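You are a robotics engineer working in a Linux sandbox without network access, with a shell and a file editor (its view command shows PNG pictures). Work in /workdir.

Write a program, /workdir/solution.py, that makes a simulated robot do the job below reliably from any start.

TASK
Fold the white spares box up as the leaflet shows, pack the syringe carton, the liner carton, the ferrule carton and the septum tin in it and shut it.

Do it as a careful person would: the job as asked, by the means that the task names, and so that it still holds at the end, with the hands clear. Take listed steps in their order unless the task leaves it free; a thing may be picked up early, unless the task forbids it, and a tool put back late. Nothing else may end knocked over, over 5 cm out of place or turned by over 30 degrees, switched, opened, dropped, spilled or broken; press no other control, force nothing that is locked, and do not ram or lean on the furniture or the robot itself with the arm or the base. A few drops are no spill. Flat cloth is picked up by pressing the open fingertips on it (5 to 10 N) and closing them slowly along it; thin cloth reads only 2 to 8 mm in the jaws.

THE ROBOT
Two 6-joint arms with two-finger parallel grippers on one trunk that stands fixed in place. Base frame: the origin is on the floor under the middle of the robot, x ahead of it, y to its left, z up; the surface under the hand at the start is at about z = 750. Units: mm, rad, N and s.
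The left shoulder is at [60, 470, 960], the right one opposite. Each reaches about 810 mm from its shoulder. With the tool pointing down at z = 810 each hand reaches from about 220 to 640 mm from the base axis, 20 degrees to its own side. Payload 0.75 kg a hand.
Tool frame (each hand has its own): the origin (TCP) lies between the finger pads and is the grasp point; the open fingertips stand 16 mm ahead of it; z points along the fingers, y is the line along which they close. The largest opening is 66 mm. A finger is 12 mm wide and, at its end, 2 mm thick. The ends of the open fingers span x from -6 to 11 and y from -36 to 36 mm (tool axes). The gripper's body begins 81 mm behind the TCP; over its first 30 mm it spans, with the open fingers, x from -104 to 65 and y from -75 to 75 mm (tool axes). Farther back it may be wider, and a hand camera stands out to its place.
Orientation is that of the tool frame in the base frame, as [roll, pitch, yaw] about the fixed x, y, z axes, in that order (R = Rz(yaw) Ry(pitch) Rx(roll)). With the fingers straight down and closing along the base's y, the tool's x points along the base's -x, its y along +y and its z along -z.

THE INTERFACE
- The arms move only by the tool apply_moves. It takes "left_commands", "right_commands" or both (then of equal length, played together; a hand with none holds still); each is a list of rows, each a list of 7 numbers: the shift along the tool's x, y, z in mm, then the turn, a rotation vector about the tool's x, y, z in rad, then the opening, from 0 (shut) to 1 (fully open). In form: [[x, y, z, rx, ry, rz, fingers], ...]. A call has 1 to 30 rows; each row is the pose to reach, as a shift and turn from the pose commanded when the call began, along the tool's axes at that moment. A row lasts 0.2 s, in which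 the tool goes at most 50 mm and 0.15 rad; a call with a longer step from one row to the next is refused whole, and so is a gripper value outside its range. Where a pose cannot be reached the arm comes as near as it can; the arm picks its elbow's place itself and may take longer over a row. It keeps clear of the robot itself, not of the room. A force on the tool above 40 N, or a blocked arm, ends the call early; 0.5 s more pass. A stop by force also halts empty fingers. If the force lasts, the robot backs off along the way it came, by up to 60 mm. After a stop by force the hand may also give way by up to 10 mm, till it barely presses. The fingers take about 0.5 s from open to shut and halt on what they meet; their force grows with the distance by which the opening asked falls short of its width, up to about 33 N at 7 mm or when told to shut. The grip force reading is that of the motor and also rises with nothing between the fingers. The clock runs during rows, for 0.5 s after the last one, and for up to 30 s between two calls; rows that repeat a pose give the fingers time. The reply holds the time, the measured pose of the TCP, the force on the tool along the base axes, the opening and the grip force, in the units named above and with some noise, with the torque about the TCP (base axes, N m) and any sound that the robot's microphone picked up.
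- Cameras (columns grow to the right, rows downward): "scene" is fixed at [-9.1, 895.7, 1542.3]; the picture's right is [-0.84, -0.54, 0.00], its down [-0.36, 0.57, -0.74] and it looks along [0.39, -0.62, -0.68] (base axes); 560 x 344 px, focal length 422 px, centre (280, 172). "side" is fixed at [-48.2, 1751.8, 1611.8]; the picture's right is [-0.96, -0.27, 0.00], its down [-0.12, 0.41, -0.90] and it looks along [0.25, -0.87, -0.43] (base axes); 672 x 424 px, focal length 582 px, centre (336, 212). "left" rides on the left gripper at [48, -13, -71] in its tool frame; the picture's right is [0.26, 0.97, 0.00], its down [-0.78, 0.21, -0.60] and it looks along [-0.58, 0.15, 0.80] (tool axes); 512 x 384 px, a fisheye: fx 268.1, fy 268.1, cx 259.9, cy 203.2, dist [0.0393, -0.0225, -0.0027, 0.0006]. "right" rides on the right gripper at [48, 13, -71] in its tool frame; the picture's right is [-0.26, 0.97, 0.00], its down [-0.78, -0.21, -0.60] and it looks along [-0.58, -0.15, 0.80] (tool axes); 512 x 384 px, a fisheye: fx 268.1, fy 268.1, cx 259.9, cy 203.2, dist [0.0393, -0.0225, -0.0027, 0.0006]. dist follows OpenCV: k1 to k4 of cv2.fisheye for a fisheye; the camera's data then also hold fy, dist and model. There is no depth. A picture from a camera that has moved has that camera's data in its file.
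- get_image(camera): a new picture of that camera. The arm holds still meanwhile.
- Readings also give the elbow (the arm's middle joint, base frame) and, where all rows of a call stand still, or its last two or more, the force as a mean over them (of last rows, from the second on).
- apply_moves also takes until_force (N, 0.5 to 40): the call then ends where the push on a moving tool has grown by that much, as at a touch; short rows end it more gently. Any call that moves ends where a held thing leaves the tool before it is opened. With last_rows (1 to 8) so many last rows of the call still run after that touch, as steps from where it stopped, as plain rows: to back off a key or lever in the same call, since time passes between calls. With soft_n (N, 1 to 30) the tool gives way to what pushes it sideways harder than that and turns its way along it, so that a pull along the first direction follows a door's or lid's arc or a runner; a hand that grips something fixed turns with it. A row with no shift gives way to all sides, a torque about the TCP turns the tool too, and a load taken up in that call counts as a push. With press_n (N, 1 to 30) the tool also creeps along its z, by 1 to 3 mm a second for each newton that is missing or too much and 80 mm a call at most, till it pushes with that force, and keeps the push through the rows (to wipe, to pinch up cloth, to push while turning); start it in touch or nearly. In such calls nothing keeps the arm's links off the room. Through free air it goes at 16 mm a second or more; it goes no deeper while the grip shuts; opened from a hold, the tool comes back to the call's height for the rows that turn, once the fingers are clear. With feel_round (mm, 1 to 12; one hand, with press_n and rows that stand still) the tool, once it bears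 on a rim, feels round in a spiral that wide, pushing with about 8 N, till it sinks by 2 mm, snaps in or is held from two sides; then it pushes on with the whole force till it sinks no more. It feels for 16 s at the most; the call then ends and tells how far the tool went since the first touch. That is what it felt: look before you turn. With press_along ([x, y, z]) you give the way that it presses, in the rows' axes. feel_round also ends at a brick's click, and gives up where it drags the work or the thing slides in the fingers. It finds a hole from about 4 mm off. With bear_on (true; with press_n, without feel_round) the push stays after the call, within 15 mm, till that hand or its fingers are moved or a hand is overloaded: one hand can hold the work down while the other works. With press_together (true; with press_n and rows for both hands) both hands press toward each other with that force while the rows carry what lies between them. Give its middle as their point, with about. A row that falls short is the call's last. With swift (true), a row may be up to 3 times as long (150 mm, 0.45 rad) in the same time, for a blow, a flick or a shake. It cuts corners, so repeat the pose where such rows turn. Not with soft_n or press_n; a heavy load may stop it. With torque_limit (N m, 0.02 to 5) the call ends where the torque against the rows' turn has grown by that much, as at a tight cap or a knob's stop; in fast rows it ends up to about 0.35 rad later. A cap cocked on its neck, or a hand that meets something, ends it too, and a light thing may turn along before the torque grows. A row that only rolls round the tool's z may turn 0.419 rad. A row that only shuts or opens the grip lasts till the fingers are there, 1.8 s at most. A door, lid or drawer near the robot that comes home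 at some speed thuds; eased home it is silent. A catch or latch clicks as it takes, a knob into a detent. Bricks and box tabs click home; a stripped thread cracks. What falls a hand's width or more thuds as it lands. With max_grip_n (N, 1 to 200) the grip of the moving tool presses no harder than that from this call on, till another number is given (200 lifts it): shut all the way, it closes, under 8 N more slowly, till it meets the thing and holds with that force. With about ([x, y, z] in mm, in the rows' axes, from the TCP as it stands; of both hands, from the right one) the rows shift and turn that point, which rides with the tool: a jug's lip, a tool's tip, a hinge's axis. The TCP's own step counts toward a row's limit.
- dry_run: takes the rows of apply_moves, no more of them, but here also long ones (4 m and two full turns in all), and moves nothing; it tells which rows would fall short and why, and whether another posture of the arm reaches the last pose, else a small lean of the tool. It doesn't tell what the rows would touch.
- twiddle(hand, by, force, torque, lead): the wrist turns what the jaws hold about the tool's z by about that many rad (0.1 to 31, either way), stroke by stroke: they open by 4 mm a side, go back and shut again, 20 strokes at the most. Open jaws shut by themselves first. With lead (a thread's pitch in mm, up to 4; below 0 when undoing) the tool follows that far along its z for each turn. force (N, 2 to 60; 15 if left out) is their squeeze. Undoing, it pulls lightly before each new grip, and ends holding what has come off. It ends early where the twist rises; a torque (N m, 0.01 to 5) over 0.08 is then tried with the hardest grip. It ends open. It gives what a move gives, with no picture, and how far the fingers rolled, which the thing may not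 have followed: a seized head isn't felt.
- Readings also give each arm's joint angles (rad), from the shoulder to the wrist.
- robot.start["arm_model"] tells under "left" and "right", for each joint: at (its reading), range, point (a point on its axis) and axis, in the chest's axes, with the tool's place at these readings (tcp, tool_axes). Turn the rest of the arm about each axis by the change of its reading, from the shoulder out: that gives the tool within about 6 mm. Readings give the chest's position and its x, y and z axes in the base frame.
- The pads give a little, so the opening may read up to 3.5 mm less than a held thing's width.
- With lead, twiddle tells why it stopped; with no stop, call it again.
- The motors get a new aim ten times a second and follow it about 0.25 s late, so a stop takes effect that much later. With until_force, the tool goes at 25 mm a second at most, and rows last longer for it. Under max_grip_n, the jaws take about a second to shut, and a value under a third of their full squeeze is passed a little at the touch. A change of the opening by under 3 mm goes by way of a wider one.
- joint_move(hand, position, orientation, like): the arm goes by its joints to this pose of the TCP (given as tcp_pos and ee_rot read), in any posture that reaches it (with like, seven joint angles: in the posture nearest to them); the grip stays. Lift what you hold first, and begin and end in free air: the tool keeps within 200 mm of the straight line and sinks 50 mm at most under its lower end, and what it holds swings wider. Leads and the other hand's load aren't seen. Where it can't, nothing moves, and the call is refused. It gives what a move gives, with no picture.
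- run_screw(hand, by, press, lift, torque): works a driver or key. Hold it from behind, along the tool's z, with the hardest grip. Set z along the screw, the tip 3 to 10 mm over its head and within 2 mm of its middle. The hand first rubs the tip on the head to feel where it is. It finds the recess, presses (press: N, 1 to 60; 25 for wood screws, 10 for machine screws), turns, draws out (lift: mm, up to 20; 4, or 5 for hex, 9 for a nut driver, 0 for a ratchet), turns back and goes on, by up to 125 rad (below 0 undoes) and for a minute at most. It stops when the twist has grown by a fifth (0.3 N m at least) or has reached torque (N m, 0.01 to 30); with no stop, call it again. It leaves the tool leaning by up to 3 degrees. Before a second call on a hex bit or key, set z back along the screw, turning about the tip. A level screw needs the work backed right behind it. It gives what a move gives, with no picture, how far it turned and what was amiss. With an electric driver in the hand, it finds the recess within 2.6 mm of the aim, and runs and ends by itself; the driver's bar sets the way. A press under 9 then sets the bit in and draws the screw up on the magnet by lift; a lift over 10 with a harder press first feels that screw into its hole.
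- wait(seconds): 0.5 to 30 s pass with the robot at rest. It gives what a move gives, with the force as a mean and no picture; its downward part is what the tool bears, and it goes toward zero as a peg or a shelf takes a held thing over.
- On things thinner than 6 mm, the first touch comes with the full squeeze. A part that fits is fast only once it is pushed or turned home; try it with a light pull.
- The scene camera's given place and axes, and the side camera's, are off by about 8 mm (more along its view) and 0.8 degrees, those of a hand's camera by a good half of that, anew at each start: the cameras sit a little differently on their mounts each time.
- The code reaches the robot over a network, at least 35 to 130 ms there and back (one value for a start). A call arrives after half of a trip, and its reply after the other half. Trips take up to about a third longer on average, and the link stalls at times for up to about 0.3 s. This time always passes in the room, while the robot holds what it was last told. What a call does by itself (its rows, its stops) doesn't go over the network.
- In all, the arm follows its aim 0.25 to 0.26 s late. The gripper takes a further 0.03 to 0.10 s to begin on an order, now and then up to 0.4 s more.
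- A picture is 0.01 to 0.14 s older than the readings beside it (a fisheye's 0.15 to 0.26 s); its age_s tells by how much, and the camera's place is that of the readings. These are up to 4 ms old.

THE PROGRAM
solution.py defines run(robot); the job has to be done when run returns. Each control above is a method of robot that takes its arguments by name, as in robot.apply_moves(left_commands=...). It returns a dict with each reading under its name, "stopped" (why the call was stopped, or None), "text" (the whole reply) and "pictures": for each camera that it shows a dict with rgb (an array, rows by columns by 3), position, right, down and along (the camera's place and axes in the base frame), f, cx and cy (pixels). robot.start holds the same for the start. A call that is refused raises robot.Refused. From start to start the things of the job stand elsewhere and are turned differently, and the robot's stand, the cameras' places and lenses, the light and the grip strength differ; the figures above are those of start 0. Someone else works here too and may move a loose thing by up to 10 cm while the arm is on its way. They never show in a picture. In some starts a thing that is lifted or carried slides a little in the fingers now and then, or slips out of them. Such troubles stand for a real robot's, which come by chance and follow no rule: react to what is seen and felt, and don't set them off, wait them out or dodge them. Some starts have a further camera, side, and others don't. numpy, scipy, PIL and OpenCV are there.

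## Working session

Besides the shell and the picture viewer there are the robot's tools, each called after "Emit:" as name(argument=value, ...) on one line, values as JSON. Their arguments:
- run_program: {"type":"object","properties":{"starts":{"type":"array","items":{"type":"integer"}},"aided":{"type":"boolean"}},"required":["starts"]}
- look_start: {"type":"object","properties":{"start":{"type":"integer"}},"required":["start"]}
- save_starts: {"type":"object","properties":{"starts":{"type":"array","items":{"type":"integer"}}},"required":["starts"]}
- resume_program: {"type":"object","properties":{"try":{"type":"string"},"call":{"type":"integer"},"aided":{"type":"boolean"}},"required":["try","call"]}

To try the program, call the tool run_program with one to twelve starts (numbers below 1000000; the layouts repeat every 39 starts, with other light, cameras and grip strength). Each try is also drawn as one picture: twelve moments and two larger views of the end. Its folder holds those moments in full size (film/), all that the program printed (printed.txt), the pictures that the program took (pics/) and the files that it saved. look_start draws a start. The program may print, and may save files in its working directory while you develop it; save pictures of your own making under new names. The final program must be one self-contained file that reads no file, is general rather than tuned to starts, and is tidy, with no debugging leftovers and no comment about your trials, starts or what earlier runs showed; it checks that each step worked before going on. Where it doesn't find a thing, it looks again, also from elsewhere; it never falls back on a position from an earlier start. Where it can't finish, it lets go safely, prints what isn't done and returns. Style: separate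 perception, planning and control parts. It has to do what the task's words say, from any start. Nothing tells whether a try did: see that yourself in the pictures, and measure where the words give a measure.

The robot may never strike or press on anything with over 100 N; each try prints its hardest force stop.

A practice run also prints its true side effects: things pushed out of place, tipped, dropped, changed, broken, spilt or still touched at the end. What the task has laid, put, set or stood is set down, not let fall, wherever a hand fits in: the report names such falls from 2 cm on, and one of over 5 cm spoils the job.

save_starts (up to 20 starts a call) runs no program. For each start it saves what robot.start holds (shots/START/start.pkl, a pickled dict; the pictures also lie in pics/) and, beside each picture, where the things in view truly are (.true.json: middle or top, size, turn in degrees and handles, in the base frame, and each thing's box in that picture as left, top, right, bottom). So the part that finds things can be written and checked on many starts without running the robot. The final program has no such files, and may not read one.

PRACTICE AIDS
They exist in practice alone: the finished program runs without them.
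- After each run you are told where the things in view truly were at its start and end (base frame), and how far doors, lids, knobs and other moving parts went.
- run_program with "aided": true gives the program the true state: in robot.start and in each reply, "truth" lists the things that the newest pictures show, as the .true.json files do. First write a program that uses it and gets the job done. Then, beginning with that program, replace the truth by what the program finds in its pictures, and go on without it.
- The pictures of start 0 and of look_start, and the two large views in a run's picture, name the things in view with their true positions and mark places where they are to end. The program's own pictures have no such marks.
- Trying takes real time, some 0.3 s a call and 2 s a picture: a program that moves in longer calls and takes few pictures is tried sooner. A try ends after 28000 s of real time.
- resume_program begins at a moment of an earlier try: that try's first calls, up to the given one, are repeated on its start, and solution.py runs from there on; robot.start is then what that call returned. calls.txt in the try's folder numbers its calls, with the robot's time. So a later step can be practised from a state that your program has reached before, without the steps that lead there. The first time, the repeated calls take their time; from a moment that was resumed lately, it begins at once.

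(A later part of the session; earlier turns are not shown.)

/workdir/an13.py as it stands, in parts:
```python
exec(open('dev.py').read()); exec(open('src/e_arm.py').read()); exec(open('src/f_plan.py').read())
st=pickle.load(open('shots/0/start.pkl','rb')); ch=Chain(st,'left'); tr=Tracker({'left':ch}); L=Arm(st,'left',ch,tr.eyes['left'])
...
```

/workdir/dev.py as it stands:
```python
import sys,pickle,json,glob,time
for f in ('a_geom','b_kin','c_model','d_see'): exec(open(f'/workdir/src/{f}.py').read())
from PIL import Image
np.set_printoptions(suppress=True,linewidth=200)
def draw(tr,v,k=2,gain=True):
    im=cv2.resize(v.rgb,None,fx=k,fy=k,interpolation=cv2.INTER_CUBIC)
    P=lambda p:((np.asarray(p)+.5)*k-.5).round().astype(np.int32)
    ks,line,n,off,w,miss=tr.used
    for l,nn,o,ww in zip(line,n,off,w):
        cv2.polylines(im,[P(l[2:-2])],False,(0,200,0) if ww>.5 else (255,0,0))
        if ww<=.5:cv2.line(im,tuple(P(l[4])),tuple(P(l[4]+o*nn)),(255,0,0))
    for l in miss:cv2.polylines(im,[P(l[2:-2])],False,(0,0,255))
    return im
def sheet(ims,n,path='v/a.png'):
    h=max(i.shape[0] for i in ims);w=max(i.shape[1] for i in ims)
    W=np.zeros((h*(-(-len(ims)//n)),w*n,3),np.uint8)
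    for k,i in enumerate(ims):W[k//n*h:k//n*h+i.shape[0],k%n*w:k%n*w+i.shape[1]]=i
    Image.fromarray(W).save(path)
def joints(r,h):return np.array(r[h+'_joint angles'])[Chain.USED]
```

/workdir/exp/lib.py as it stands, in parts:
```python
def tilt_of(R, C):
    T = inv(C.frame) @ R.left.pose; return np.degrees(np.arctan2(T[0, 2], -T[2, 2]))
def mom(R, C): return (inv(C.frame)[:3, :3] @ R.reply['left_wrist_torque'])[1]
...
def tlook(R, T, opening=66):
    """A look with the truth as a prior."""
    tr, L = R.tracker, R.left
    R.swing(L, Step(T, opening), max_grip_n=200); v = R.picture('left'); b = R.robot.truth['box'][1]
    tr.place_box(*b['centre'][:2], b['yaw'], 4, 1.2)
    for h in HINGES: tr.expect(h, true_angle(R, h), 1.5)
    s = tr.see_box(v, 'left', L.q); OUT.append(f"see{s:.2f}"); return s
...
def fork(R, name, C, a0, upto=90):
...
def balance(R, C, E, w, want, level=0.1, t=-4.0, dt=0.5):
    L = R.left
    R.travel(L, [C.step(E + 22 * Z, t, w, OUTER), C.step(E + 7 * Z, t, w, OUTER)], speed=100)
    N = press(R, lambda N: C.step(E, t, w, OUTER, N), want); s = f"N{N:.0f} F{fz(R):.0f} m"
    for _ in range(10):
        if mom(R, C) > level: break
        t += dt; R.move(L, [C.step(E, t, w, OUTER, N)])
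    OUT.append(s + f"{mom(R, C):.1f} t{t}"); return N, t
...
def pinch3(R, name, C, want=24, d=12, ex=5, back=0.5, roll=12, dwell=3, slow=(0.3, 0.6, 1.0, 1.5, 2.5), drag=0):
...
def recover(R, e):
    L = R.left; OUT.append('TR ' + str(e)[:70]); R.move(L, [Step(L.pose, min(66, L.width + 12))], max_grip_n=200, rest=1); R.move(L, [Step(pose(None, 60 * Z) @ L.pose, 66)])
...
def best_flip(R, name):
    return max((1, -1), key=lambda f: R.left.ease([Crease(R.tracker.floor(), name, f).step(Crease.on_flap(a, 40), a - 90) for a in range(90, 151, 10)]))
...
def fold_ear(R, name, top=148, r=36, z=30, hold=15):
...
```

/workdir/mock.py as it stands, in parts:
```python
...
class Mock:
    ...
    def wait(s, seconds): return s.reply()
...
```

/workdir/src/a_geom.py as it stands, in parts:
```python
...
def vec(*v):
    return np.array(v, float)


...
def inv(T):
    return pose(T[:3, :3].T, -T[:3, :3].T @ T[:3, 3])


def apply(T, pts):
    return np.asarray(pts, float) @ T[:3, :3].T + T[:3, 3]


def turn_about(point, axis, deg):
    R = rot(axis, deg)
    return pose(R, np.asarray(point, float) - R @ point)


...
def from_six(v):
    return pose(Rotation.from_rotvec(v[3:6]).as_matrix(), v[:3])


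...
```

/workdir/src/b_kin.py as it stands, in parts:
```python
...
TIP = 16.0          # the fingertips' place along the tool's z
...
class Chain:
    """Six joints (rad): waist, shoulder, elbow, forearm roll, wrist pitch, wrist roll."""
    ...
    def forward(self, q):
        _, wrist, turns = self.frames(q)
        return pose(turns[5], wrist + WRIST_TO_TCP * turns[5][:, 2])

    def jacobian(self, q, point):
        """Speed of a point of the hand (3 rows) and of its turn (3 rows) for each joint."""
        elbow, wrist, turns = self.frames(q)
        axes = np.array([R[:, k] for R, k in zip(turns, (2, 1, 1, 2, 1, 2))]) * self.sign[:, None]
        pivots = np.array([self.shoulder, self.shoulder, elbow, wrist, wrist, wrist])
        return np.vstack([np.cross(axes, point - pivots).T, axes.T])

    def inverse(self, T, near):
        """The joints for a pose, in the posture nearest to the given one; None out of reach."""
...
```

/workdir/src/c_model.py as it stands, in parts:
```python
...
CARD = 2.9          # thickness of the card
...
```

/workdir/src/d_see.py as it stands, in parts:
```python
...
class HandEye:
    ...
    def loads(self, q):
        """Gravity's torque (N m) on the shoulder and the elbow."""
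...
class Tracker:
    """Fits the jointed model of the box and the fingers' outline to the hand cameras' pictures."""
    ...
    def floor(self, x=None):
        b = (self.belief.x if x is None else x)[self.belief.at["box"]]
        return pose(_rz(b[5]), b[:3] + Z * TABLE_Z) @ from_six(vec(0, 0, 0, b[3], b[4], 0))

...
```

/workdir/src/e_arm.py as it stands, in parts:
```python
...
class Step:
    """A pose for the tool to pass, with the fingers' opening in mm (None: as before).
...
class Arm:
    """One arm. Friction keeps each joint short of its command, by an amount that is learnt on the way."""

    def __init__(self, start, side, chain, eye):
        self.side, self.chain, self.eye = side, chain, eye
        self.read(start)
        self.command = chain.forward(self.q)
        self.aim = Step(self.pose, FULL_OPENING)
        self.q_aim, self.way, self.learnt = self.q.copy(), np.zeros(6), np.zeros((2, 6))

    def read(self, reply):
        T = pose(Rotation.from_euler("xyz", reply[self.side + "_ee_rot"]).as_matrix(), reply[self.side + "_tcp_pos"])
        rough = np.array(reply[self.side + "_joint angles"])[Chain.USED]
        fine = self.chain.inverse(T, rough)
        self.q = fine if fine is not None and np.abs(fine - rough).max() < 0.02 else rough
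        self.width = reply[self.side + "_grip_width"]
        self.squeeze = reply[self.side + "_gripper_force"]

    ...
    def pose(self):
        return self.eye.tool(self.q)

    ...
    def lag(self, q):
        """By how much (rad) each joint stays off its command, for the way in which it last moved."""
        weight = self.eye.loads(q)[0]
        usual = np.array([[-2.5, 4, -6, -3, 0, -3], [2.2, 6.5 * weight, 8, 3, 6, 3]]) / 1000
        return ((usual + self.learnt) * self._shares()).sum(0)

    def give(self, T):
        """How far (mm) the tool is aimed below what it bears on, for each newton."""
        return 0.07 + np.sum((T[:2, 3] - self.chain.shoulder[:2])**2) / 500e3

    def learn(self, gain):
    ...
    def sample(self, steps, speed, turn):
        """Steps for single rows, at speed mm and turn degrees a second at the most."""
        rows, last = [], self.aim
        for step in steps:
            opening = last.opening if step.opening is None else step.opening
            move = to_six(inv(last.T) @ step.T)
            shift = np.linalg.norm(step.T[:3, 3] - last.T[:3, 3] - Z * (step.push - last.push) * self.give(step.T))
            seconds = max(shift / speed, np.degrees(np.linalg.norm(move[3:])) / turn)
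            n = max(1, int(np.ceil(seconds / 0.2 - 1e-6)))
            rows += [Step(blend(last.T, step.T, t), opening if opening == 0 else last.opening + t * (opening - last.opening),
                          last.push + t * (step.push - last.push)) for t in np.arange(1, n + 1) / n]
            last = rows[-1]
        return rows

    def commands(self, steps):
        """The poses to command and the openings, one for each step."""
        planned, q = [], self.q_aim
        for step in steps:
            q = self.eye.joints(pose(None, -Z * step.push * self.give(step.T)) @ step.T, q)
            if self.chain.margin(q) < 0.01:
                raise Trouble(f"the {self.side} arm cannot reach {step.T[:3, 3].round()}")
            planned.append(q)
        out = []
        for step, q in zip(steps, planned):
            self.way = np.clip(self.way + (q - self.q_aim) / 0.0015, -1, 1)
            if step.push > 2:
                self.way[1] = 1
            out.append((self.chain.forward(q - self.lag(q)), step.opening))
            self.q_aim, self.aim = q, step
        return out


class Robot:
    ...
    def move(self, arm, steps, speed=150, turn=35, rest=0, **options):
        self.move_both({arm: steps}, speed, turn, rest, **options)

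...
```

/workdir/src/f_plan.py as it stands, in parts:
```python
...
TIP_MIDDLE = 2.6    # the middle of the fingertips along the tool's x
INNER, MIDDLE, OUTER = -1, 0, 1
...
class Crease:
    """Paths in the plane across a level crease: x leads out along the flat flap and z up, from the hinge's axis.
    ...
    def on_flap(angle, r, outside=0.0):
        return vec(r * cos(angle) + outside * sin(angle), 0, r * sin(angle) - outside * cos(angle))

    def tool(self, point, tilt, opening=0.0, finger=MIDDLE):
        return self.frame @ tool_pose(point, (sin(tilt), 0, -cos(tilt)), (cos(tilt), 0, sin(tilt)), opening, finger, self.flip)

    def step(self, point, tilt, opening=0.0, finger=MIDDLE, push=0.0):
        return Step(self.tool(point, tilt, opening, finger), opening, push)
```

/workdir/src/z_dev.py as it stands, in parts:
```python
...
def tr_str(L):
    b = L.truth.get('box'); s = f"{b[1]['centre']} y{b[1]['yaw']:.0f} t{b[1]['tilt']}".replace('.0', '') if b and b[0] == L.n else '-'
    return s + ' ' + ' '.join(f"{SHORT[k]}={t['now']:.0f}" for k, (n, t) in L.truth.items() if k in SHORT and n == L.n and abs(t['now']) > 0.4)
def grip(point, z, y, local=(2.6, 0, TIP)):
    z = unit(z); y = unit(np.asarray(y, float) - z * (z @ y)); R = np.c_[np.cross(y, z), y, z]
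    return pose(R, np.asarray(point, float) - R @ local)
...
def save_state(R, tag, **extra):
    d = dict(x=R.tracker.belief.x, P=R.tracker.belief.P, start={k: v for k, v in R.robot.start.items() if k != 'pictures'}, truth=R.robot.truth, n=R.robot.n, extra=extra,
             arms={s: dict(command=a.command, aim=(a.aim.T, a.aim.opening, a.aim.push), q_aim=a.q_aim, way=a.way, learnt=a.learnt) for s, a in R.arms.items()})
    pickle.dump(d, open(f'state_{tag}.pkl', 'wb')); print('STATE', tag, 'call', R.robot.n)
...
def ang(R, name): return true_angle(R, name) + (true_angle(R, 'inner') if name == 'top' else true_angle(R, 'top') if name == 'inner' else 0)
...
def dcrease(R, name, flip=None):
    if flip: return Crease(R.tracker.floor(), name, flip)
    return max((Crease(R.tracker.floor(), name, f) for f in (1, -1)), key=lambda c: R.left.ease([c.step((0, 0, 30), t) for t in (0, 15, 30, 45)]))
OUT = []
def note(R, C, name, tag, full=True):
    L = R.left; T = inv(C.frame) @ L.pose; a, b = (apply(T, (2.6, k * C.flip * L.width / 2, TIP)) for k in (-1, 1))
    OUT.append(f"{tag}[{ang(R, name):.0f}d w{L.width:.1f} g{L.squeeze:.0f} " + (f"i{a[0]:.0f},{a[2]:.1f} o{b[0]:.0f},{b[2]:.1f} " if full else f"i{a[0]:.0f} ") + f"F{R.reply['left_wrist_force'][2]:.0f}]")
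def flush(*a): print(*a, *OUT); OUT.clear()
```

View /workdir/runs/024_start0/film.png

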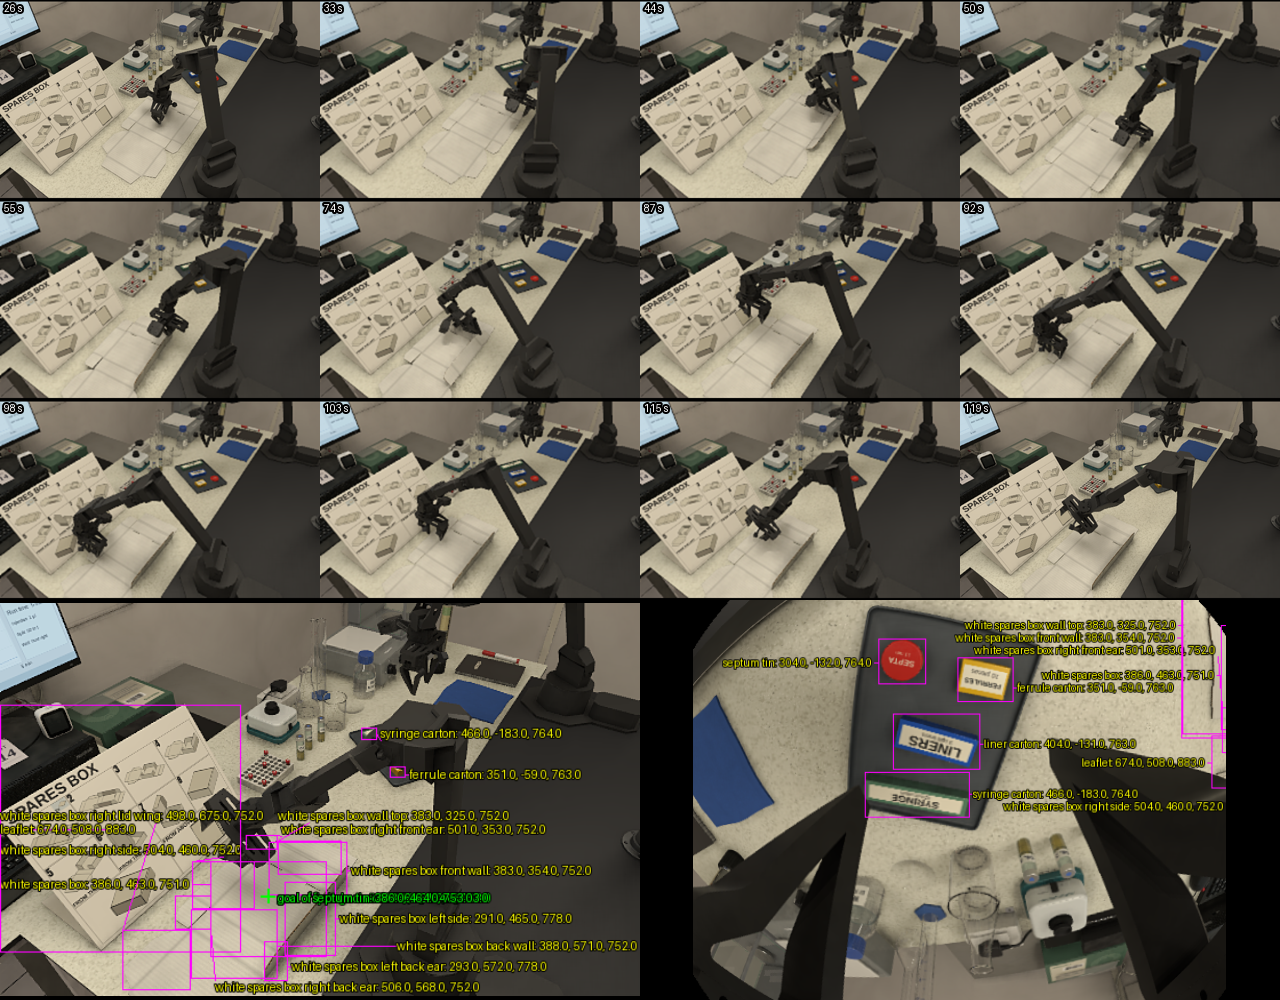

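```bash
cd /workdir; cat >> exp/lib.py <<'EOF'
def raise_flap(R, name, flip, along=0):
    L = R.left; tr = R.tracker; C = Crease(tr.floor(), name, flip)
    for k in range(8):
        tlook(R, Crease(tr.floor(), name, flip, along).tool((C.length / 2, 0, 85), 0)); a0 = ang(R, name)
        if a0 > 11: break
        try: pinch3(R, name, Crease(tr.floor(), name, flip, along), back=0, slow=(1,), drag=2, dwell=1, roll=42)
        except Trouble as e: recover(R, e)
        flush(name, along)
    C = Crease(tr.floor(), name, flip)
    r = fork(R, name, C, max(a0, 11)); flush(name, 'fork')
    return C, r
def fold(R, name, C, r, top, hold=12, N=4):
    L = R.left
    R.move(L, [Step(C.tool(C.on_flap(a, r), a - 90), 0, N) for a in np.linspace(90, top, 7)[1:]], turn=25, rest=1); note(R, C, name, f'{top}'); OUT.append(tr_str(R.robot)[:22])
    R.robot.wait(seconds=hold); note(R, C, name, 'held', False); back = 0.6 * top
    R.move(L, [Step(C.tool(C.on_flap(a, r), a - 90), 0) for a in np.linspace(top, back, 7)[1:]], turn=25)
    R.move(L, [Step(L.aim.T, 20)], rest=2); R.move(L, [Step(pose(None, 50 * Z) @ L.aim.T, 20)]); note(R, C, name, 'rest', False)
EOF
cat > exp/e16.py <<'EOF'
RESUME = '/workdir/runs/021_start0/state_a.pkl'
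def experiment(R):
    tr, L = R.tracker, R.left
    for name, along in (('side_l', 55), ('side_r', 0)):
        flip = best_flip(R, name)
        C, r = raise_flap(R, name, flip, along); fold(R, name, C, r, 146); flush(name, flip, tr_str(R.robot))
        save_state(R, name)
    for name in ('ear_lf', 'ear_rf', 'ear_rb', 'ear_lb'):
        try: fold_ear(R, name)
        except Trouble as e: recover(R, e); flush(name)
        save_state(R, name)
    tlook(R, tr.floor() @ grip((0, 0, 150), -Z, Y)); flush(tr_str(R.robot)); save_state(R, 'b')
EOF
./mk e16; python3 mock.py 0 2>&1 | grep -v "big joint"
```

```text
ok
ear_rf TR the left arm cannot reach [520. 145. 822.]
ear_rb TR the left arm cannot reach [520. 373. 822.]
ear_lb see0.90 TR the left arm cannot reach [225. 367. 780.]
mock end 409 s 377 calls
```

Emit:
resume_program(try="021_start0", call=16, aided=true)

```text
start 0: the program ran to its end; ended at 322 s after 177 calls; force stops 0; side effects: none; picture: runs/025_start0/film.png
truly, at the start (base frame, mm): white spares box middle [412.0, 257.0, 751.0], turned 0.0 degrees; syringe carton middle [466.0, -183.0, 764.0], turned -121.0 degrees; white spares box inside top [412.0, 259.0, 753.0], turned 0.0 degrees; liner carton middle [404.0, -131.0, 763.0], turned -126.0 degrees; ferrule carton middle [351.0, -59.0, 763.0], turned -119.0 degrees; septum tin middle [304.0, -132.0, 764.0], turned -123.0 degrees; grey picking tray middle [392.0, -135.0, 756.0], turned -123.0 degrees; white spares box left side middle [294.0, 257.0, 751.0], turned to 0.0 degrees (shut 90.0, open 0.0); white spares box front wall middle [413.0, 149.0, 751.0], turned to -0.0 degrees (shut 90.0, open 0.0); white spares box left front ear middle [295.0, 149.0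, 751.0], turned to -0.0 degrees (shut 90.0, open 0.0); white spares box wall top middle [413.0, 119.0, 751.0], turned to -0.0 degrees (shut 90.0, open 0.0); white spares box inner wall middle [413.0, 90.0, 751.0], turned to -0.0 degrees (shut 90.0, open 0.0); white spares box back wall middle [412.0, 366.0, 751.0], turned to -0.0 degrees (shut 90.0, open 0.0); white spares box left back ear middle [294.0, 364.0, 751.0], turned to 0.0 degrees (shut 90.0, open 0.0); headspace cap middle [605.0, -64.0, 821.0], turned -90.0 degrees; white spares box right side middle [530.0, 258.0, 751.0], turned to 0.0 degrees (shut 90.0, open 0.0)
truly, at the end (base frame, mm): white spares box middle [385.0, 243.0, 751.0], turned -4.0 degrees; syringe carton middle [466.0, -183.0, 764.0], turned -121.0 degrees; white spares box inside top [385.0, 244.0, 753.0], turned -4.0 degrees; liner carton middle [404.0, -131.0, 763.0], turned -126.0 degrees; ferrule carton middle [351.0, -59.0, 763.0], turned -119.0 degrees; septum tin middle [304.0, -132.0, 764.0], turned -123.0 degrees; white spares box left back ear middle [326.0, 330.0, 780.0], turned to 81.4 degrees (shut 90.0, open 0.0); white spares box left side middle [291.0, 249.0, 778.0], turned to 84.9 degrees (shut 90.0, open 0.0); white spares box left front ear middle [314.0, 166.0, 780.0], turned to 83.5 degrees (shut 90.0, open 0.0); white spares box back wall middle [392.0, 351.0, 752.0], turned to 0.0 degrees (shut 90.0, open 0.0); white spares box right side middle [502.0, 234.0, 752.0], turned to 1.1 degrees (shut 90.0, open 0.0); white spares box front wall middle [377.0, 135.0, 752.0], turned to 0.3 degrees (shut 90.0, open 0.0); white spares box right back ear middle [510.0, 341.0, 752.0], turned to 0.4 degrees (shut 90.0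, open 0.0); white spares box wall top middle [375.0, 105.0, 752.0], turned to 0.0 degrees (shut 90.0, open 0.0); white spares box right front ear middle [495.0, 127.0, 752.0], turned to 0.5 degrees (shut 90.0, open 0.0); white spares box inner wall middle [373.0, 76.0, 752.0], turned to 0.0 degrees (shut 90.0, open 0.0)
truly, parts that move: white spares box left side turns from 90 (shut) to 0 (open) degrees: 0 at the start, 0 to 144.8 on the way, 84.9 at the end; white spares box front wall turns from 90 (shut) to 0 (open) degrees: -0 at the start, -0 to 0.6 on the way, 0.3 at the end; white spares box left front ear turns from 90 (shut) to 0 (open) degrees: -0 at the start, -19.4 to 141.2 on the way, 83.5 at the end; white spares box wall top turns from 90 (shut) to 0 (open) degrees: -0 at the start, -0.1 to -0 on the way, 0 at the end; white spares box inner wall turns from 90 (shut) to 0 (open) degrees: -0 at the start, -0 to -0 on the way, 0 at the end; white spares box back wall turns from 90 (shut) to 0 (open) degrees: -0 at the start, -1 to 0.5 on the way, 0 at the end; white spares box left back ear turns from 90 (shut) to 0 (open) degrees: 0 at the start, -19.6 to 140.9 on the way, 81.4 at the end; white spares box right side turns from 90 (shut) to 0 (open) degrees: 0 at the start, -0.1 to 1.5 on the way, 1.1 at the end
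```

```bash
cd /workdir; cat runs/025_start0/more.txt | cut -c1-420
```

```text
side_l 55 see0.94 N17 F25 m0.4 t-2.0 s0.6[0d w59.4 g6 i-9 F19] b0.6[0d w59.4 g6 i-9 F20] R[16d w53.0 g0 i-9 F14]
side_l fork see0.93 met[26d w24.4 g33 i11,12.7 o35,12.1 F12] f[42d w13.4 g32 i20 F-0] f[55d w8.5 g33 i20 F-3] f[88d w2.1 g33 i0 F3]
side_l 1 [386, 251, 752] y0 t0 side_l=86 front=1 ear_lf=-7 ear_lb=-8 146[141d w2.5 g33 i-34,25.0 o-33,27.1 F14] [389, 247, 751] y-1 t0 held[145d w2.5 g33 i-34 F14] rest[86d w19.9 g0 i-7 F-9]
STATE side_l call 42
side_r 0 see1.00 N23 F25 m1.5 t-2.0 s1.3[0d w60.3 g10 i-5 F21] b1.2[0d w60.3 g10 i-5 F21] R[0d w53.1 g0 i-3 F10]
side_r 0 see1.00 N22 F23 m1.4 t-2.5 s1.2[1d w59.4 g8 i-4 F21] b1.2[1d w59.4 g8 i-4 F21] R[0d w52.9 g0 i-3 F10]
side_r 0 see1.00 N21 F24 m1.2 t-2.0 s1.2[1d w59.8 g8 i-3 F21] b0.7[1d w59.8 g8 i-3 F20] R[0d w52.9 g0 i-2 F11]
side_r 0 see1.00 N22 F23 m1.4 t-2.0 s1.2[1d w60.0 g11 i-3 F20] b1.1[1d w60.0 g9 i-3 F21] R[0d w53.4 g0 i-2 F8]
side_r 0 see1.00 N27 F24 m1.5 t-2.0 s1.4[1d w59.2 g7 i-1 F23] b0.9[1d w59.2 g6 i-1 F22] R[1d w53.2 g0 i1 F15]
side_r 0 see1.00 N26 F24 m0.2 t-3.0 s1.4[2d w58.3 g5 i-2 F23] b0.4[2d w58.3 g6 i-2 F19] R[1d w53.2 g0 i1 F11]
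side_r 0 see0.97 N29 F24 m0.1 t-3.0 s1.3[1d w58.0 g3 i1 F25] b0.6[1d w58.0 g3 i1 F22] R[1d w51.9 g0 i3 F12]
side_r 0 see1.00 N25 F22 m1.4 t-2.5 s1.2[1d w57.5 g3 i2 F21] b1.0[1d w57.5 g1 i2 F20] R[1d w51.2 g0 i4 F10]
side_r fork met[1d w0.0 g23 i30,3.4 o30,3.4 F2] f[1d w0.0 g23 i39 F-8] f[1d w0.0 g23 i36 F-6] f[1d w0.0 g23 i6 F-4]
side_r 1 [403, 252, 751] y-2 t0 side_l=85 side_r=1 ear_rf=0 146[1d w0.0 g23 i-34,29.4 o-34,29.4 F4] [403, 252, 751] y-2 t0 held[1d w0.0 g23 i-34 F4] rest[1d w20.1 g0 i-7 F-8]
STATE side_r call 165
ear_lf 1 -> [393, 256, 752] y3 t0 side_l=86 ear_lf=84 ear_lb=-7 side_r=1 ear_rf=0 see0.84 w1.7 g32.8 [406, 252, 752] y-2 t0 side_l=85 ear_lf=-7 ear_lb=-8 side_r=1 ear_rf=0 45:39 [398, 259, 752] y2 t 96:90 [395, 258, 751] y4 t 148:141 [395, 257, 752] y4 t
STATE ear_lf call 176
ear_rf TR the left arm cannot reach [536. 133. 824.]
STATE ear_rf call 178
ear_rb TR the left arm cannot reach [546. 361. 823.]
STATE ear_rb call 180
ear_lb -1 -> [385, 243, 751] y-4 t0 side_l=85 ear_lf=84 ear_lb=81 side_r=1 see0.89 w1.8 g33.1 [396, 257, 752] y3 t0 side_l=85 ear_lf=84 ear_lb=-8 44:38 [390, 250, 752] y-2  96:89 [386, 245, 751] y-3  148:140 [385, 244, 752] y-4 
STATE ear_lb call 191
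[385, 243, 751] y-4 t0 side_l=85 ear_lf=84 ear_lb=81 side_r=1 ear_rf=0 see0.97
STATE b call 193
```

```bash
cd /workdir; cat >> exp/lib.py <<'EOF'
def pinch4(R, name, C, want=24, ex=6, back=0.0, dt=0.5, level=0.1, rolls=(0.5, 1, 2, 4, 8, 14), drag=0, gap=3.5, pre=0, yaw=0, one=False):
    L = R.left; n = C.length; w = 66; E = vec(n + gap, 0, -CARD / 2)
    if yaw: C.frame = C.frame @ turn_about(vec(n, 0, 0), Z, yaw)
    N, t = balance(R, C, E, w, want, level, dt=dt); note(R, C, name, 'bal')
    E = vec(n - drag, 0, E[2]); c = w - gap - ex; t -= pre
    R.move(L, [Step(C.tool(E, t, w - gap - 1, OUTER), c, N)], rest=1); note(R, C, name, f's{mom(R, C):.1f}')
    if back: R.move(L, [Step(C.tool(E, t - back, L.width + 1, OUTER), c, N)], rest=1); note(R, C, name, f'b{mom(R, C):.1f}')
    w = L.width + 1; P = apply(inv(C.frame) @ C.tool(E, t, w, OUTER), (TIP_MIDDLE, -C.flip * w / 2, TIP)); c = min(c, L.width - 2)
    steps = [Step(C.tool(P - X * r / 8, t + r, w, INNER), c - r / 14, N) for r in rolls]
    for s in ([steps] if one else [[s] for s in steps]):
        R.move(L, s, turn=25); OUT.append(f"{tilt_of(R, C):.1f}:{ang(R, name):.1f}/g{L.squeeze:.0f}")
    R.move(L, [Step(C.tool(P + 12 * Z, 12, w, INNER), c), C.step((n / 2, 0, 50), 7, 66)], max_grip_n=200)
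EOF
cat > exp/e15.py <<'EOF'
RESUME = '/workdir/runs/025_start0/state_side_l.pkl'
def experiment(R):
    tr, L = R.tracker, R.left
    def attempt(f, *a, **k):
        try: f(R, *a, **k)
        except Trouble as e: recover(R, e)
        flush(a[0], *k.items(), tr_str(R.robot)[:14])
    name = 'side_r'; flip = best_flip(R, name)
    for v in [dict(), dict(back=0.5), dict(back=1.0), dict(pre=0.5), dict(dt=0.25), dict(drag=4, back=0.5), dict(want=30, ex=7, back=0.5), dict(back=0.5, one=True), dict(back=0.5, ex=8, one=True), dict(pre=0.5, drag=-2, one=True)]:
        C = dcrease(R, name, flip); tlook(R, C.tool((C.length / 2, 0, 85), 0)); attempt(pinch4, name, dcrease(R, name, flip), **v)
    print(tr_str(R.robot))
EOF
./mk e15; python3 mock.py 0 2>&1 | grep -v "big joint"
```

```text
ok
mock end 218 s 242 calls
```

Emit:
resume_program(try="025_start0", call=42, aided=true)

```text
start 0: the program ran to its end; ended at 239 s after 157 calls; force stops 2, the hardest at 40 N; side effects: none; picture: runs/026_start0/film.png
truly, at the start (base frame, mm): white spares box middle [412.0, 257.0, 751.0], turned 0.0 degrees; syringe carton middle [466.0, -183.0, 764.0], turned -121.0 degrees; white spares box inside top [412.0, 259.0, 753.0], turned 0.0 degrees; liner carton middle [404.0, -131.0, 763.0], turned -126.0 degrees; ferrule carton middle [351.0, -59.0, 763.0], turned -119.0 degrees; septum tin middle [304.0, -132.0, 764.0], turned -123.0 degrees; grey picking tray middle [392.0, -135.0, 756.0], turned -123.0 degrees; white spares box left side middle [294.0, 257.0, 751.0], turned to 0.0 degrees (shut 90.0, open 0.0); white spares box front wall middle [413.0, 149.0, 751.0], turned to -0.0 degrees (shut 90.0, open 0.0); white spares box left front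 ear middle [295.0, 149.0, 751.0], turned to -0.0 degrees (shut 90.0, open 0.0); white spares box wall top middle [413.0, 119.0, 751.0], turned to -0.0 degrees (shut 90.0, open 0.0); white spares box inner wall middle [413.0, 90.0, 751.0], turned to -0.0 degrees (shut 90.0, open 0.0); white spares box back wall middle [412.0, 366.0, 751.0], turned to -0.0 degrees (shut 90.0, open 0.0); white spares box left back ear middle [294.0, 364.0, 751.0], turned to 0.0 degrees (shut 90.0, open 0.0); headspace cap middle [605.0, -64.0, 821.0], turned -90.0 degrees; white spares box right side middle [530.0, 258.0, 751.0], turned to 0.0 degrees (shut 90.0, open 0.0)
truly, at the end (base frame, mm): white spares box middle [423.0, 246.0, 752.0], turned -4.0 degrees; syringe carton middle [466.0, -183.0, 764.0], turned -121.0 degrees; white spares box inside top [423.0, 248.0, 753.0], turned -4.0 degrees; liner carton middle [404.0, -131.0, 763.0], turned -126.0 degrees; ferrule carton middle [351.0, -59.0, 763.0], turned -119.0 degrees; septum tin middle [304.0, -132.0, 764.0], turned -123.0 degrees; white spares box right side middle [541.0, 239.0, 752.0], turned to 0.4 degrees (shut 90.0, open 0.0); vial cap middle [604.0, 157.0, 782.0], turned -90.0 degrees; sample vial middle [604.0, 157.0, 768.0], turned -90.0 degrees; vial cap middle [647.0, 200.0, 782.0], turned -90.0 degrees; white spares box right front ear middle [534.0, 132.0, 752.0], turned to 0.5 degrees (shut 90.0, open 0.0); white spares box right back ear middle [547.0, 347.0, 752.0], turned to 0.5 degrees (shut 90.0, open 0.0); preparation rack middle [640.0, 150.0, 761.0], turned -90.0 degrees; vial cap middle [604.0, 100.0, 782.0], turned -90.0 degrees; sample vial middle [604.0, 100.0, 768.0], turned -90.0 degrees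; white spares box front wall middle [417.0, 138.0, 752.0], turned to 0.1 degrees (shut 90.0, open 0.0)
truly, parts that move: white spares box left side turns from 90 (shut) to 0 (open) degrees: 0 at the start, 0 to 144.8 on the way, 86.1 at the end; white spares box front wall turns from 90 (shut) to 0 (open) degrees: -0 at the start, -0 to 0.6 on the way, 0.1 at the end; white spares box left front ear turns from 90 (shut) to 0 (open) degrees: -0 at the start, -19.4 to 0.4 on the way, -7.3 at the end; white spares box wall top turns from 90 (shut) to 0 (open) degrees: -0 at the start, -0.1 to -0 on the way, 0 at the end; white spares box inner wall turns from 90 (shut) to 0 (open) degrees: -0 at the start, -0 to -0 on the way, 0 at the end; white spares box back wall turns from 90 (shut) to 0 (open) degrees: -0 at the start, -1 to 0.2 on the way, 0.1 at the end; white spares box left back ear turns from 90 (shut) to 0 (open) degrees: 0 at the start, -19.6 to 0.3 on the way, -7.5 at the end; white spares box right side turns from 90 (shut) to 0 (open) degrees: 0 at the start, 0 to 10.1 on the way, 0.4 at the end
```

```bash
cd /workdir; cat runs/026_start0/more.txt | cut -c1-420
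```

```text
side_r [389, 251, 751 see1.00 N24 F24 m1.5 t-2.0 bal[0d w65.9 g0 i-7,0.1 o59,-1.7 F27] s1.3[1d w58.9 g10 i-4,0.1 o55,-1.3 F23] -1.0:1.2/g10 -0.9:1.3/g10 0.3:2.7/g10 2.3:4.9/g9 6.5:0.7/g2 12.6:0.7/g2
side_r ('back', 0.5) [393, 250, 751 see1.00 N27 F23 m1.3 t-2.5 bal[1d w65.7 g1 i-6,-0.0 o60,-2.4 F24] s1.3[1d w59.2 g10 i-3,-0.2 o57,-1.8 F23] b0.5[1d w59.2 g10 i-3,-0.1 o57,-2.2 F18] -1.5:1.3/g10 -1.1:1.8/g9 0.3:3.2/g10 2.5:5.7/g10 6.4:10.1/g9 12.5:0.1/g0
side_r ('back', 1.0) [398, 249, 751 see1.00 N28 F24 m1.3 t-2.5 bal[0d w65.9 g0 i-6,-0.1 o60,-2.5 F22] s1.3[1d w58.0 g7 i-1,-0.2 o57,-1.9 F23] b0.2[0d w58.4 g7 i-1,-0.2 o57,-2.7 F20] -1.6:0.9/g7 -0.9:1.7/g7 0.2:2.9/g8 2.3:1.3/g4 6.3:1.3/g3 12.6:1.3/g2
side_r ('pre', 0.5) [402, 249, 751 see0.97 N27 F25 m1.4 t-3.0 bal[1d w65.7 g1 i-5,-0.1 o61,-2.4 F27] s0.3[1d w58.7 g9 i-2,0.1 o57,-2.1 F18] -2.1:1.1/g9 -1.7:1.5/g8 -0.8:2.5/g9 1.1:4.7/g8 5.3:9.4/g8 11.6:0.1/g2
side_r ('dt', 0.25) [404, 249, 751 see1.00 N28 F23 m1.5 t-2.75 bal[0d w66.1 g1 i-4,0.1 o62,-2.0 F25] TR stopped in row 1 (left hand): the force on the tool passed its limit a
side_r ('drag', 4) ('back', 0.5) [404, 250, 751 see0.94 N37 F25 m0.3 t-3.5 bal[0d w63.4 g0 i-2,0.4 o62,-2.2 F25] s1.1[0d w56.6 g1 i2,0.5 o59,-0.9 F21] b0.2[0d w56.4 g1 i2,0.7 o59,-1.5 F16] -1.3:0.2/g1 -0.8:0.2/g2 0.4:0.3/g1 2.3:0.3/g2 6.4:0.3/g2 13.0:0.3/g0
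side_r ('want', 30) ('ex', 7) ('back', 0.5) [404, 250, 751 see0.94 TR stopped in row 2 (left hand): the force on the tool passed its limit a
side_r ('back', 0.5) ('one', True) [411, 249, 752 see0.97 N29 F23 m1.5 t-3.0 bal[0d w65.9 g0 i-4,0.5 o62,-1.6 F25] s1.4[0d w57.6 g6 i0,0.5 o58,-1.2 F25] b0.3[0d w57.6 g7 i1,0.8 o58,-1.4 F22] 12.4:1.4/g2
side_r ('back', 0.5) ('ex', 8) ('one', True) [418, 247, 751 see1.00 N29 F23 m1.5 t-2.5 bal[1d w65.9 g1 i-4,-0.2 o62,-2.3 F25] s1.4[2d w57.8 g9 i-0,-0.3 o57,-1.6 F24] b0.3[1d w57.8 g8 i0,-0.2 o58,-2.2 F18] 13.5:0.2/g0
side_r ('pre', 0.5) ('drag', -2) ('one', True) [423, 246, 752 see0.97 N31 F22 m1.5 t-2.5 bal[0d w65.8 g0 i-3,-0.2 o63,-2.0 F25] s0.8[0d w57.3 g4 i2,0.3 o59,-1.7 F21] 12.3:0.4/g2
[423, 246, 752] y-4 t0 ear_rb=0 ear_rf=0
```

```bash
cd /workdir; cat > an14.py <<'EOF'
exec(open('dev.py').read())
st=pickle.load(open('shots/0/start.pkl','rb')); ch=Chain(st,'left'); tr=Tracker({'left':ch}); eye=tr.eyes['left']
rows=[]
for run,state in (('026_start0','025_start0/state_side_l'),('025_start0','021_start0/state_a'),('023_start0','021_start0/state_a'),('022_start0','021_start0/state_a')):
    log=pickle.load(open(f'runs/{run}/log.pkl','rb')); cmd=pickle.load(open(f'runs/{state}.pkl','rb'))['arms']['left']['command']
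    for k,a,r in log[1:]:
        if k!='apply_moves': continue
        if r['stopped'] or 'out of reach' in r['text']: break
        cmd=cmd@from_six(np.array(a['left_commands'][-1][:6]))
        T=pose(Rotation.from_euler('xyz',r['left_ee_rot']).as_matrix(),r['left_tcp_pos']); q=ch.inverse(T,joints(r,'left')); qc=ch.inverse(cmd,q)
        J=ch.jacobian(q,T[:3,3]); tau=J[:3].T@np.array(r['left_wrist_force'])/1000+J[3:].T@np.array(r['left_wrist_torque'])
        rows.append(np.r_[q-qc,tau,eye.loads(q)])
D=np.array(rows); print(len(D))
for j in range(6):
    A=np.c_[D[:,6+j],D[:,12:14],np.ones(len(D))] if j in (1,2) else np.c_[D[:,6+j],np.ones(len(D))]
    c,*_=np.linalg.lstsq(A,D[:,j],rcond=None); print(j,'k',round(1/c[0],1),(c[1:]*1000).round(2),'res mrad',(1000*(A@c-D[:,j]).std()).round(2),'of',(1000*D[:,j].std()).round(2),'tau pct',np.percentile(D[:,6+j],[5,25,50,75,95]).round(2))
EOF
python3 an14.py
```

```text
386
0 k 176.0 [-0.69] res mrad 3.15 of 4.28 tau pct [-0.83 -0.36 -0.08  0.18  0.68]
1 k 453.8 [ -7.86  27.99 -11.6 ] res mrad 11.68 of 18.75 tau pct [-12.15  -8.26  -4.66  -0.36   2.66]
2 k 446.6 [-2.13  7.07  2.  ] res mrad 5.27 of 10.78 tau pct [-6.89 -4.47 -1.98  2.87  4.49]
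3 k 234.0 [0.07] res mrad 5.51 of 5.59 tau pct [-0.3  -0.13 -0.03  0.1   0.3 ]
4 k 912.0 [7.53] res mrad 13.03 of 13.19 tau pct [-2.56 -0.01  0.96  2.26  4.3 ]
5 k 26.0 [-0.06] res mrad 6.58 of 8.0 tau pct [-0.13 -0.03  0.01  0.09  0.28]
```

```bash
cd /workdir; python3 - <<'EOF'
s=open('src/e_arm.py').read()
s=s.replace('''    def give(self, T):
        """How far (mm) the tool is aimed below what it bears on, for each newton."""
        return 0.07 + np.sum((T[:2, 3] - self.chain.shoulder[:2])**2) / 500e3
''','''    def bend(self, q, step):
        """By how much (rad) the joints must be aimed beyond a step for the tool to push down there."""
        return -step.push * self.chain.jacobian(q, apply(step.T, TIP * Z))[2] * self.GIVE
''')
s=s.replace('''learnt on the way."""
''','''learnt on the way."""

    GIVE = vec(0, 1 / 520e3, 1 / 450e3, 0, 0, 0)    # rad per N mm
''')
s=s.replace("shift = np.linalg.norm(step.T[:3, 3] - last.T[:3, 3] - Z * (step.push - last.push) * self.give(step.T))","shift = np.linalg.norm(step.T[:3, 3] - last.T[:3, 3]) + 0.4 * abs(step.push - last.push)")
s=s.replace("q = self.eye.joints(pose(None, -Z * step.push * self.give(step.T)) @ step.T, q)","q = self.eye.joints(step.T, q)")
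s=s.replace("out.append((self.chain.forward(q - self.lag(q)), step.opening))","out.append((self.chain.forward(q - self.lag(q) + self.bend(q, step)), step.opening))")
open('src/e_arm.py','w').write(s)
EOF
cat > exp/e15.py <<'EOF'
RESUME = '/workdir/runs/025_start0/state_side_l.pkl'
def experiment(R):
    tr, L = R.tracker, R.left
    def attempt(f, *a, **k):
        try: f(R, *a, **k)
        except Trouble as e: recover(R, e)
        flush(a[0], *k.items(), tr_str(R.robot)[:14])
    name = 'side_r'; flip = best_flip(R, name)
    for v in [dict(), dict(drag=4), dict(one=True), dict(drag=3, one=True), dict(drag=6, one=True), dict(drag=3, back=0.5, one=True), dict(drag=3, want=20, one=True), dict(drag=3, pre=0.3, one=True)]:
        C = dcrease(R, name, flip); tlook(R, C.tool((C.length / 2, 0, 85), 0)); attempt(pinch4, name, dcrease(R, name, flip), **v)
    print(tr_str(R.robot))
EOF
./mk e15; python3 mock.py 0 2>&1 | grep -v "big joint"
```

```text
ok
mock end 163 s 172 calls
```

Emit:
resume_program(try="025_start0", call=42, aided=true)

```text
start 0: the program ran to its end; ended at 218 s after 129 calls; force stops 0; side effects: none; picture: runs/027_start0/film.png
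truly, at the start (base frame, mm): white spares box middle [412.0, 257.0, 751.0], turned 0.0 degrees; syringe carton middle [466.0, -183.0, 764.0], turned -121.0 degrees; white spares box inside top [412.0, 259.0, 753.0], turned 0.0 degrees; liner carton middle [404.0, -131.0, 763.0], turned -126.0 degrees; ferrule carton middle [351.0, -59.0, 763.0], turned -119.0 degrees; septum tin middle [304.0, -132.0, 764.0], turned -123.0 degrees; grey picking tray middle [392.0, -135.0, 756.0], turned -123.0 degrees; white spares box left side middle [294.0, 257.0, 751.0], turned to 0.0 degrees (shut 90.0, open 0.0); white spares box front wall middle [413.0, 149.0, 751.0], turned to -0.0 degrees (shut 90.0, open 0.0); white spares box left front ear middle [295.0, 149.0, 751.0], turned to -0.0 degrees (shut 90.0, open 0.0); white spares box wall top middle [413.0, 119.0, 751.0], turned to -0.0 degrees (shut 90.0, open 0.0); white spares box inner wall middle [413.0, 90.0, 751.0], turned to -0.0 degrees (shut 90.0, open 0.0); white spares box back wall middle [412.0, 366.0, 751.0], turned to -0.0 degrees (shut 90.0, open 0.0); white spares box left back ear middle [294.0, 364.0, 751.0], turned to 0.0 degrees (shut 90.0, open 0.0); headspace cap middle [605.0, -64.0, 821.0], turned -90.0 degrees; white spares box right side middle [530.0, 258.0, 751.0], turned to 0.0 degrees (shut 90.0, open 0.0)
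truly, at the end (base frame, mm): white spares box middle [327.0, 262.0, 752.0], turned -2.0 degrees; syringe carton middle [466.0, -183.0, 764.0], turned -121.0 degrees; white spares box inside top [328.0, 264.0, 753.0], turned -2.0 degrees; liner carton middle [404.0, -131.0, 763.0], turned -126.0 degrees; ferrule carton middle [351.0, -59.0, 763.0], turned -119.0 degrees; septum tin middle [304.0, -132.0, 764.0], turned -123.0 degrees; white spares box right side middle [445.0, 258.0, 755.0], turned to 8.5 degrees (shut 90.0, open 0.0); white spares box right front ear middle [441.0, 150.0, 756.0], turned to 0.3 degrees (shut 90.0, open 0.0); white spares box right back ear middle [449.0, 365.0, 756.0], turned to 0.2 degrees (shut 90.0, open 0.0); white spares box front wall middle [323.0, 154.0, 752.0], turned to 0.1 degrees (shut 90.0, open 0.0); white spares box back wall middle [332.0, 371.0, 752.0], turned to -0.0 degrees (shut 90.0, open 0.0); vial cap middle [604.0, 157.0, 782.0], turned -90.0 degrees; white spares box wall top middle [322.0, 124.0, 752.0], turned to -0.0 degrees (shut 90.0, open 0.0); vial cap middle [647.0, 200.0, 782.0], turned -90.0 degrees; sample vial middle [647.0, 200.0, 768.0], turned -90.0 degrees; white spares box inner wall middle [321.0, 95.0, 752.0], turned to -0.1 degrees (shut 90.0, open 0.0)
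truly, parts that move: white spares box left side turns from 90 (shut) to 0 (open) degrees: 0 at the start, 0 to 86.1 on the way, 84.8 at the end; white spares box front wall turns from 90 (shut) to 0 (open) degrees: -0 at the start, -0 to 0.7 on the way, 0.1 at the end; white spares box left front ear turns from 90 (shut) to 0 (open) degrees: -0 at the start, -7.3 to -0 on the way, -7.3 at the end; white spares box wall top turns from 90 (shut) to 0 (open) degrees: -0 at the start, -0 to -0 on the way, -0 at the end; white spares box inner wall turns from 90 (shut) to 0 (open) degrees: -0 at the start, -0.1 to -0 on the way, -0.1 at the end; white spares box back wall turns from 90 (shut) to 0 (open) degrees: -0 at the start, -0.2 to 0.2 on the way, -0 at the end; white spares box left back ear turns from 90 (shut) to 0 (open) degrees: 0 at the start, -7.5 to 0 on the way, -7.5 at the end; white spares box right side turns from 90 (shut) to 0 (open) degrees: 0 at the start, -0.1 to 24.6 on the way, 8.5 at the end
```

```bash
cd /workdir; cat runs/027_start0/more.txt | cut -c1-420
```

```text
side_r [381, 251, 751 see1.00 N34 F24 m1.3 t-2.0 bal[0d w66.2 g0 i-10,0.3 o56,-2.3 F23] s1.2[1d w62.8 g20 i-10,0.2 o53,-2.2 F23] -1.7:1.2/g20 -1.3:1.6/g20 -0.1:3.1/g20 1.9:5.6/g18 5.7:10.0/g18 12.3:0.4/g0
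side_r ('drag', 4) [372, 254, 751 see1.00 N39 F23 m1.3 t-2.0 bal[0d w65.5 g0 i-11,-0.5 o55,-3.2 F25] s0.9[1d w63.5 g23 i-11,-0.3 o53,-2.2 F21] -1.3:1.8/g23 -1.0:2.1/g23 0.4:3.7/g23 2.1:5.9/g23 6.0:10.6/g22 12.7:17.5/g13
side_r ('one', True) [364, 256, 752 see1.00 N34 F22 m1.3 t-2.0 bal[2d w65.7 g0 i-9,0.2 o56,-2.1 F25] s1.3[2d w62.0 g19 i-9,0.3 o53,-1.9 F26] 12.1:19.2/g16
side_r ('drag', 3) ('one', True) [356, 257, 752 see1.00 N30 F20 m1.1 t-2.0 bal[4d w65.8 g0 i-10,0.1 o56,-2.3 F22] s1.0[5d w62.9 g20 i-10,0.1 o53,-1.5 F21] 12.6:20.4/g3
side_r ('drag', 6) ('one', True) [346, 260, 752 see1.00 N32 F22 m1.3 t-1.5 bal[4d w65.7 g0 i-10,0.2 o56,-2.1 F26] s0.7[6d w61.8 g20 i-9,0.4 o52,-0.2 F21] 13.0:21.5/g11
side_r ('drag', 3) ('back', 0.5) ('one', True) [341, 260, 752 see0.97 N25 F23 m1.2 t-2.0 bal[6d w66.1 g0 i-10,0.3 o56,-2.3 F22] s0.9[7d w60.5 g13 i-8,0.2 o53,-1.7 F20] b-0.0[7d w58.4 g7 i-7,0.3 o51,-1.8 F14] 11.9:22.3/g4
side_r ('drag', 3) ('want', 20) ('one', True) [334, 261, 751 see1.00 N21 F21 m1.2 t-1.5 bal[7d w66.0 g2 i-11,0.0 o55,-2.6 F21] s0.8[8d w60.8 g13 i-9,0.0 o52,-1.4 F18] 12.5:24.6/g10
side_r ('drag', 3) ('pre', 0.3) ('one', True) [327, 262, 752 see0.97 N32 F23 m1.2 t-2.0 bal[6d w65.3 g0 i-10,0.1 o56,-2.3 F23] s0.5[7d w61.6 g16 i-9,0.2 o52,-2.1 F21] 12.1:23.6/g13
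[327, 262, 752] y-2 t0 side_r=8
```

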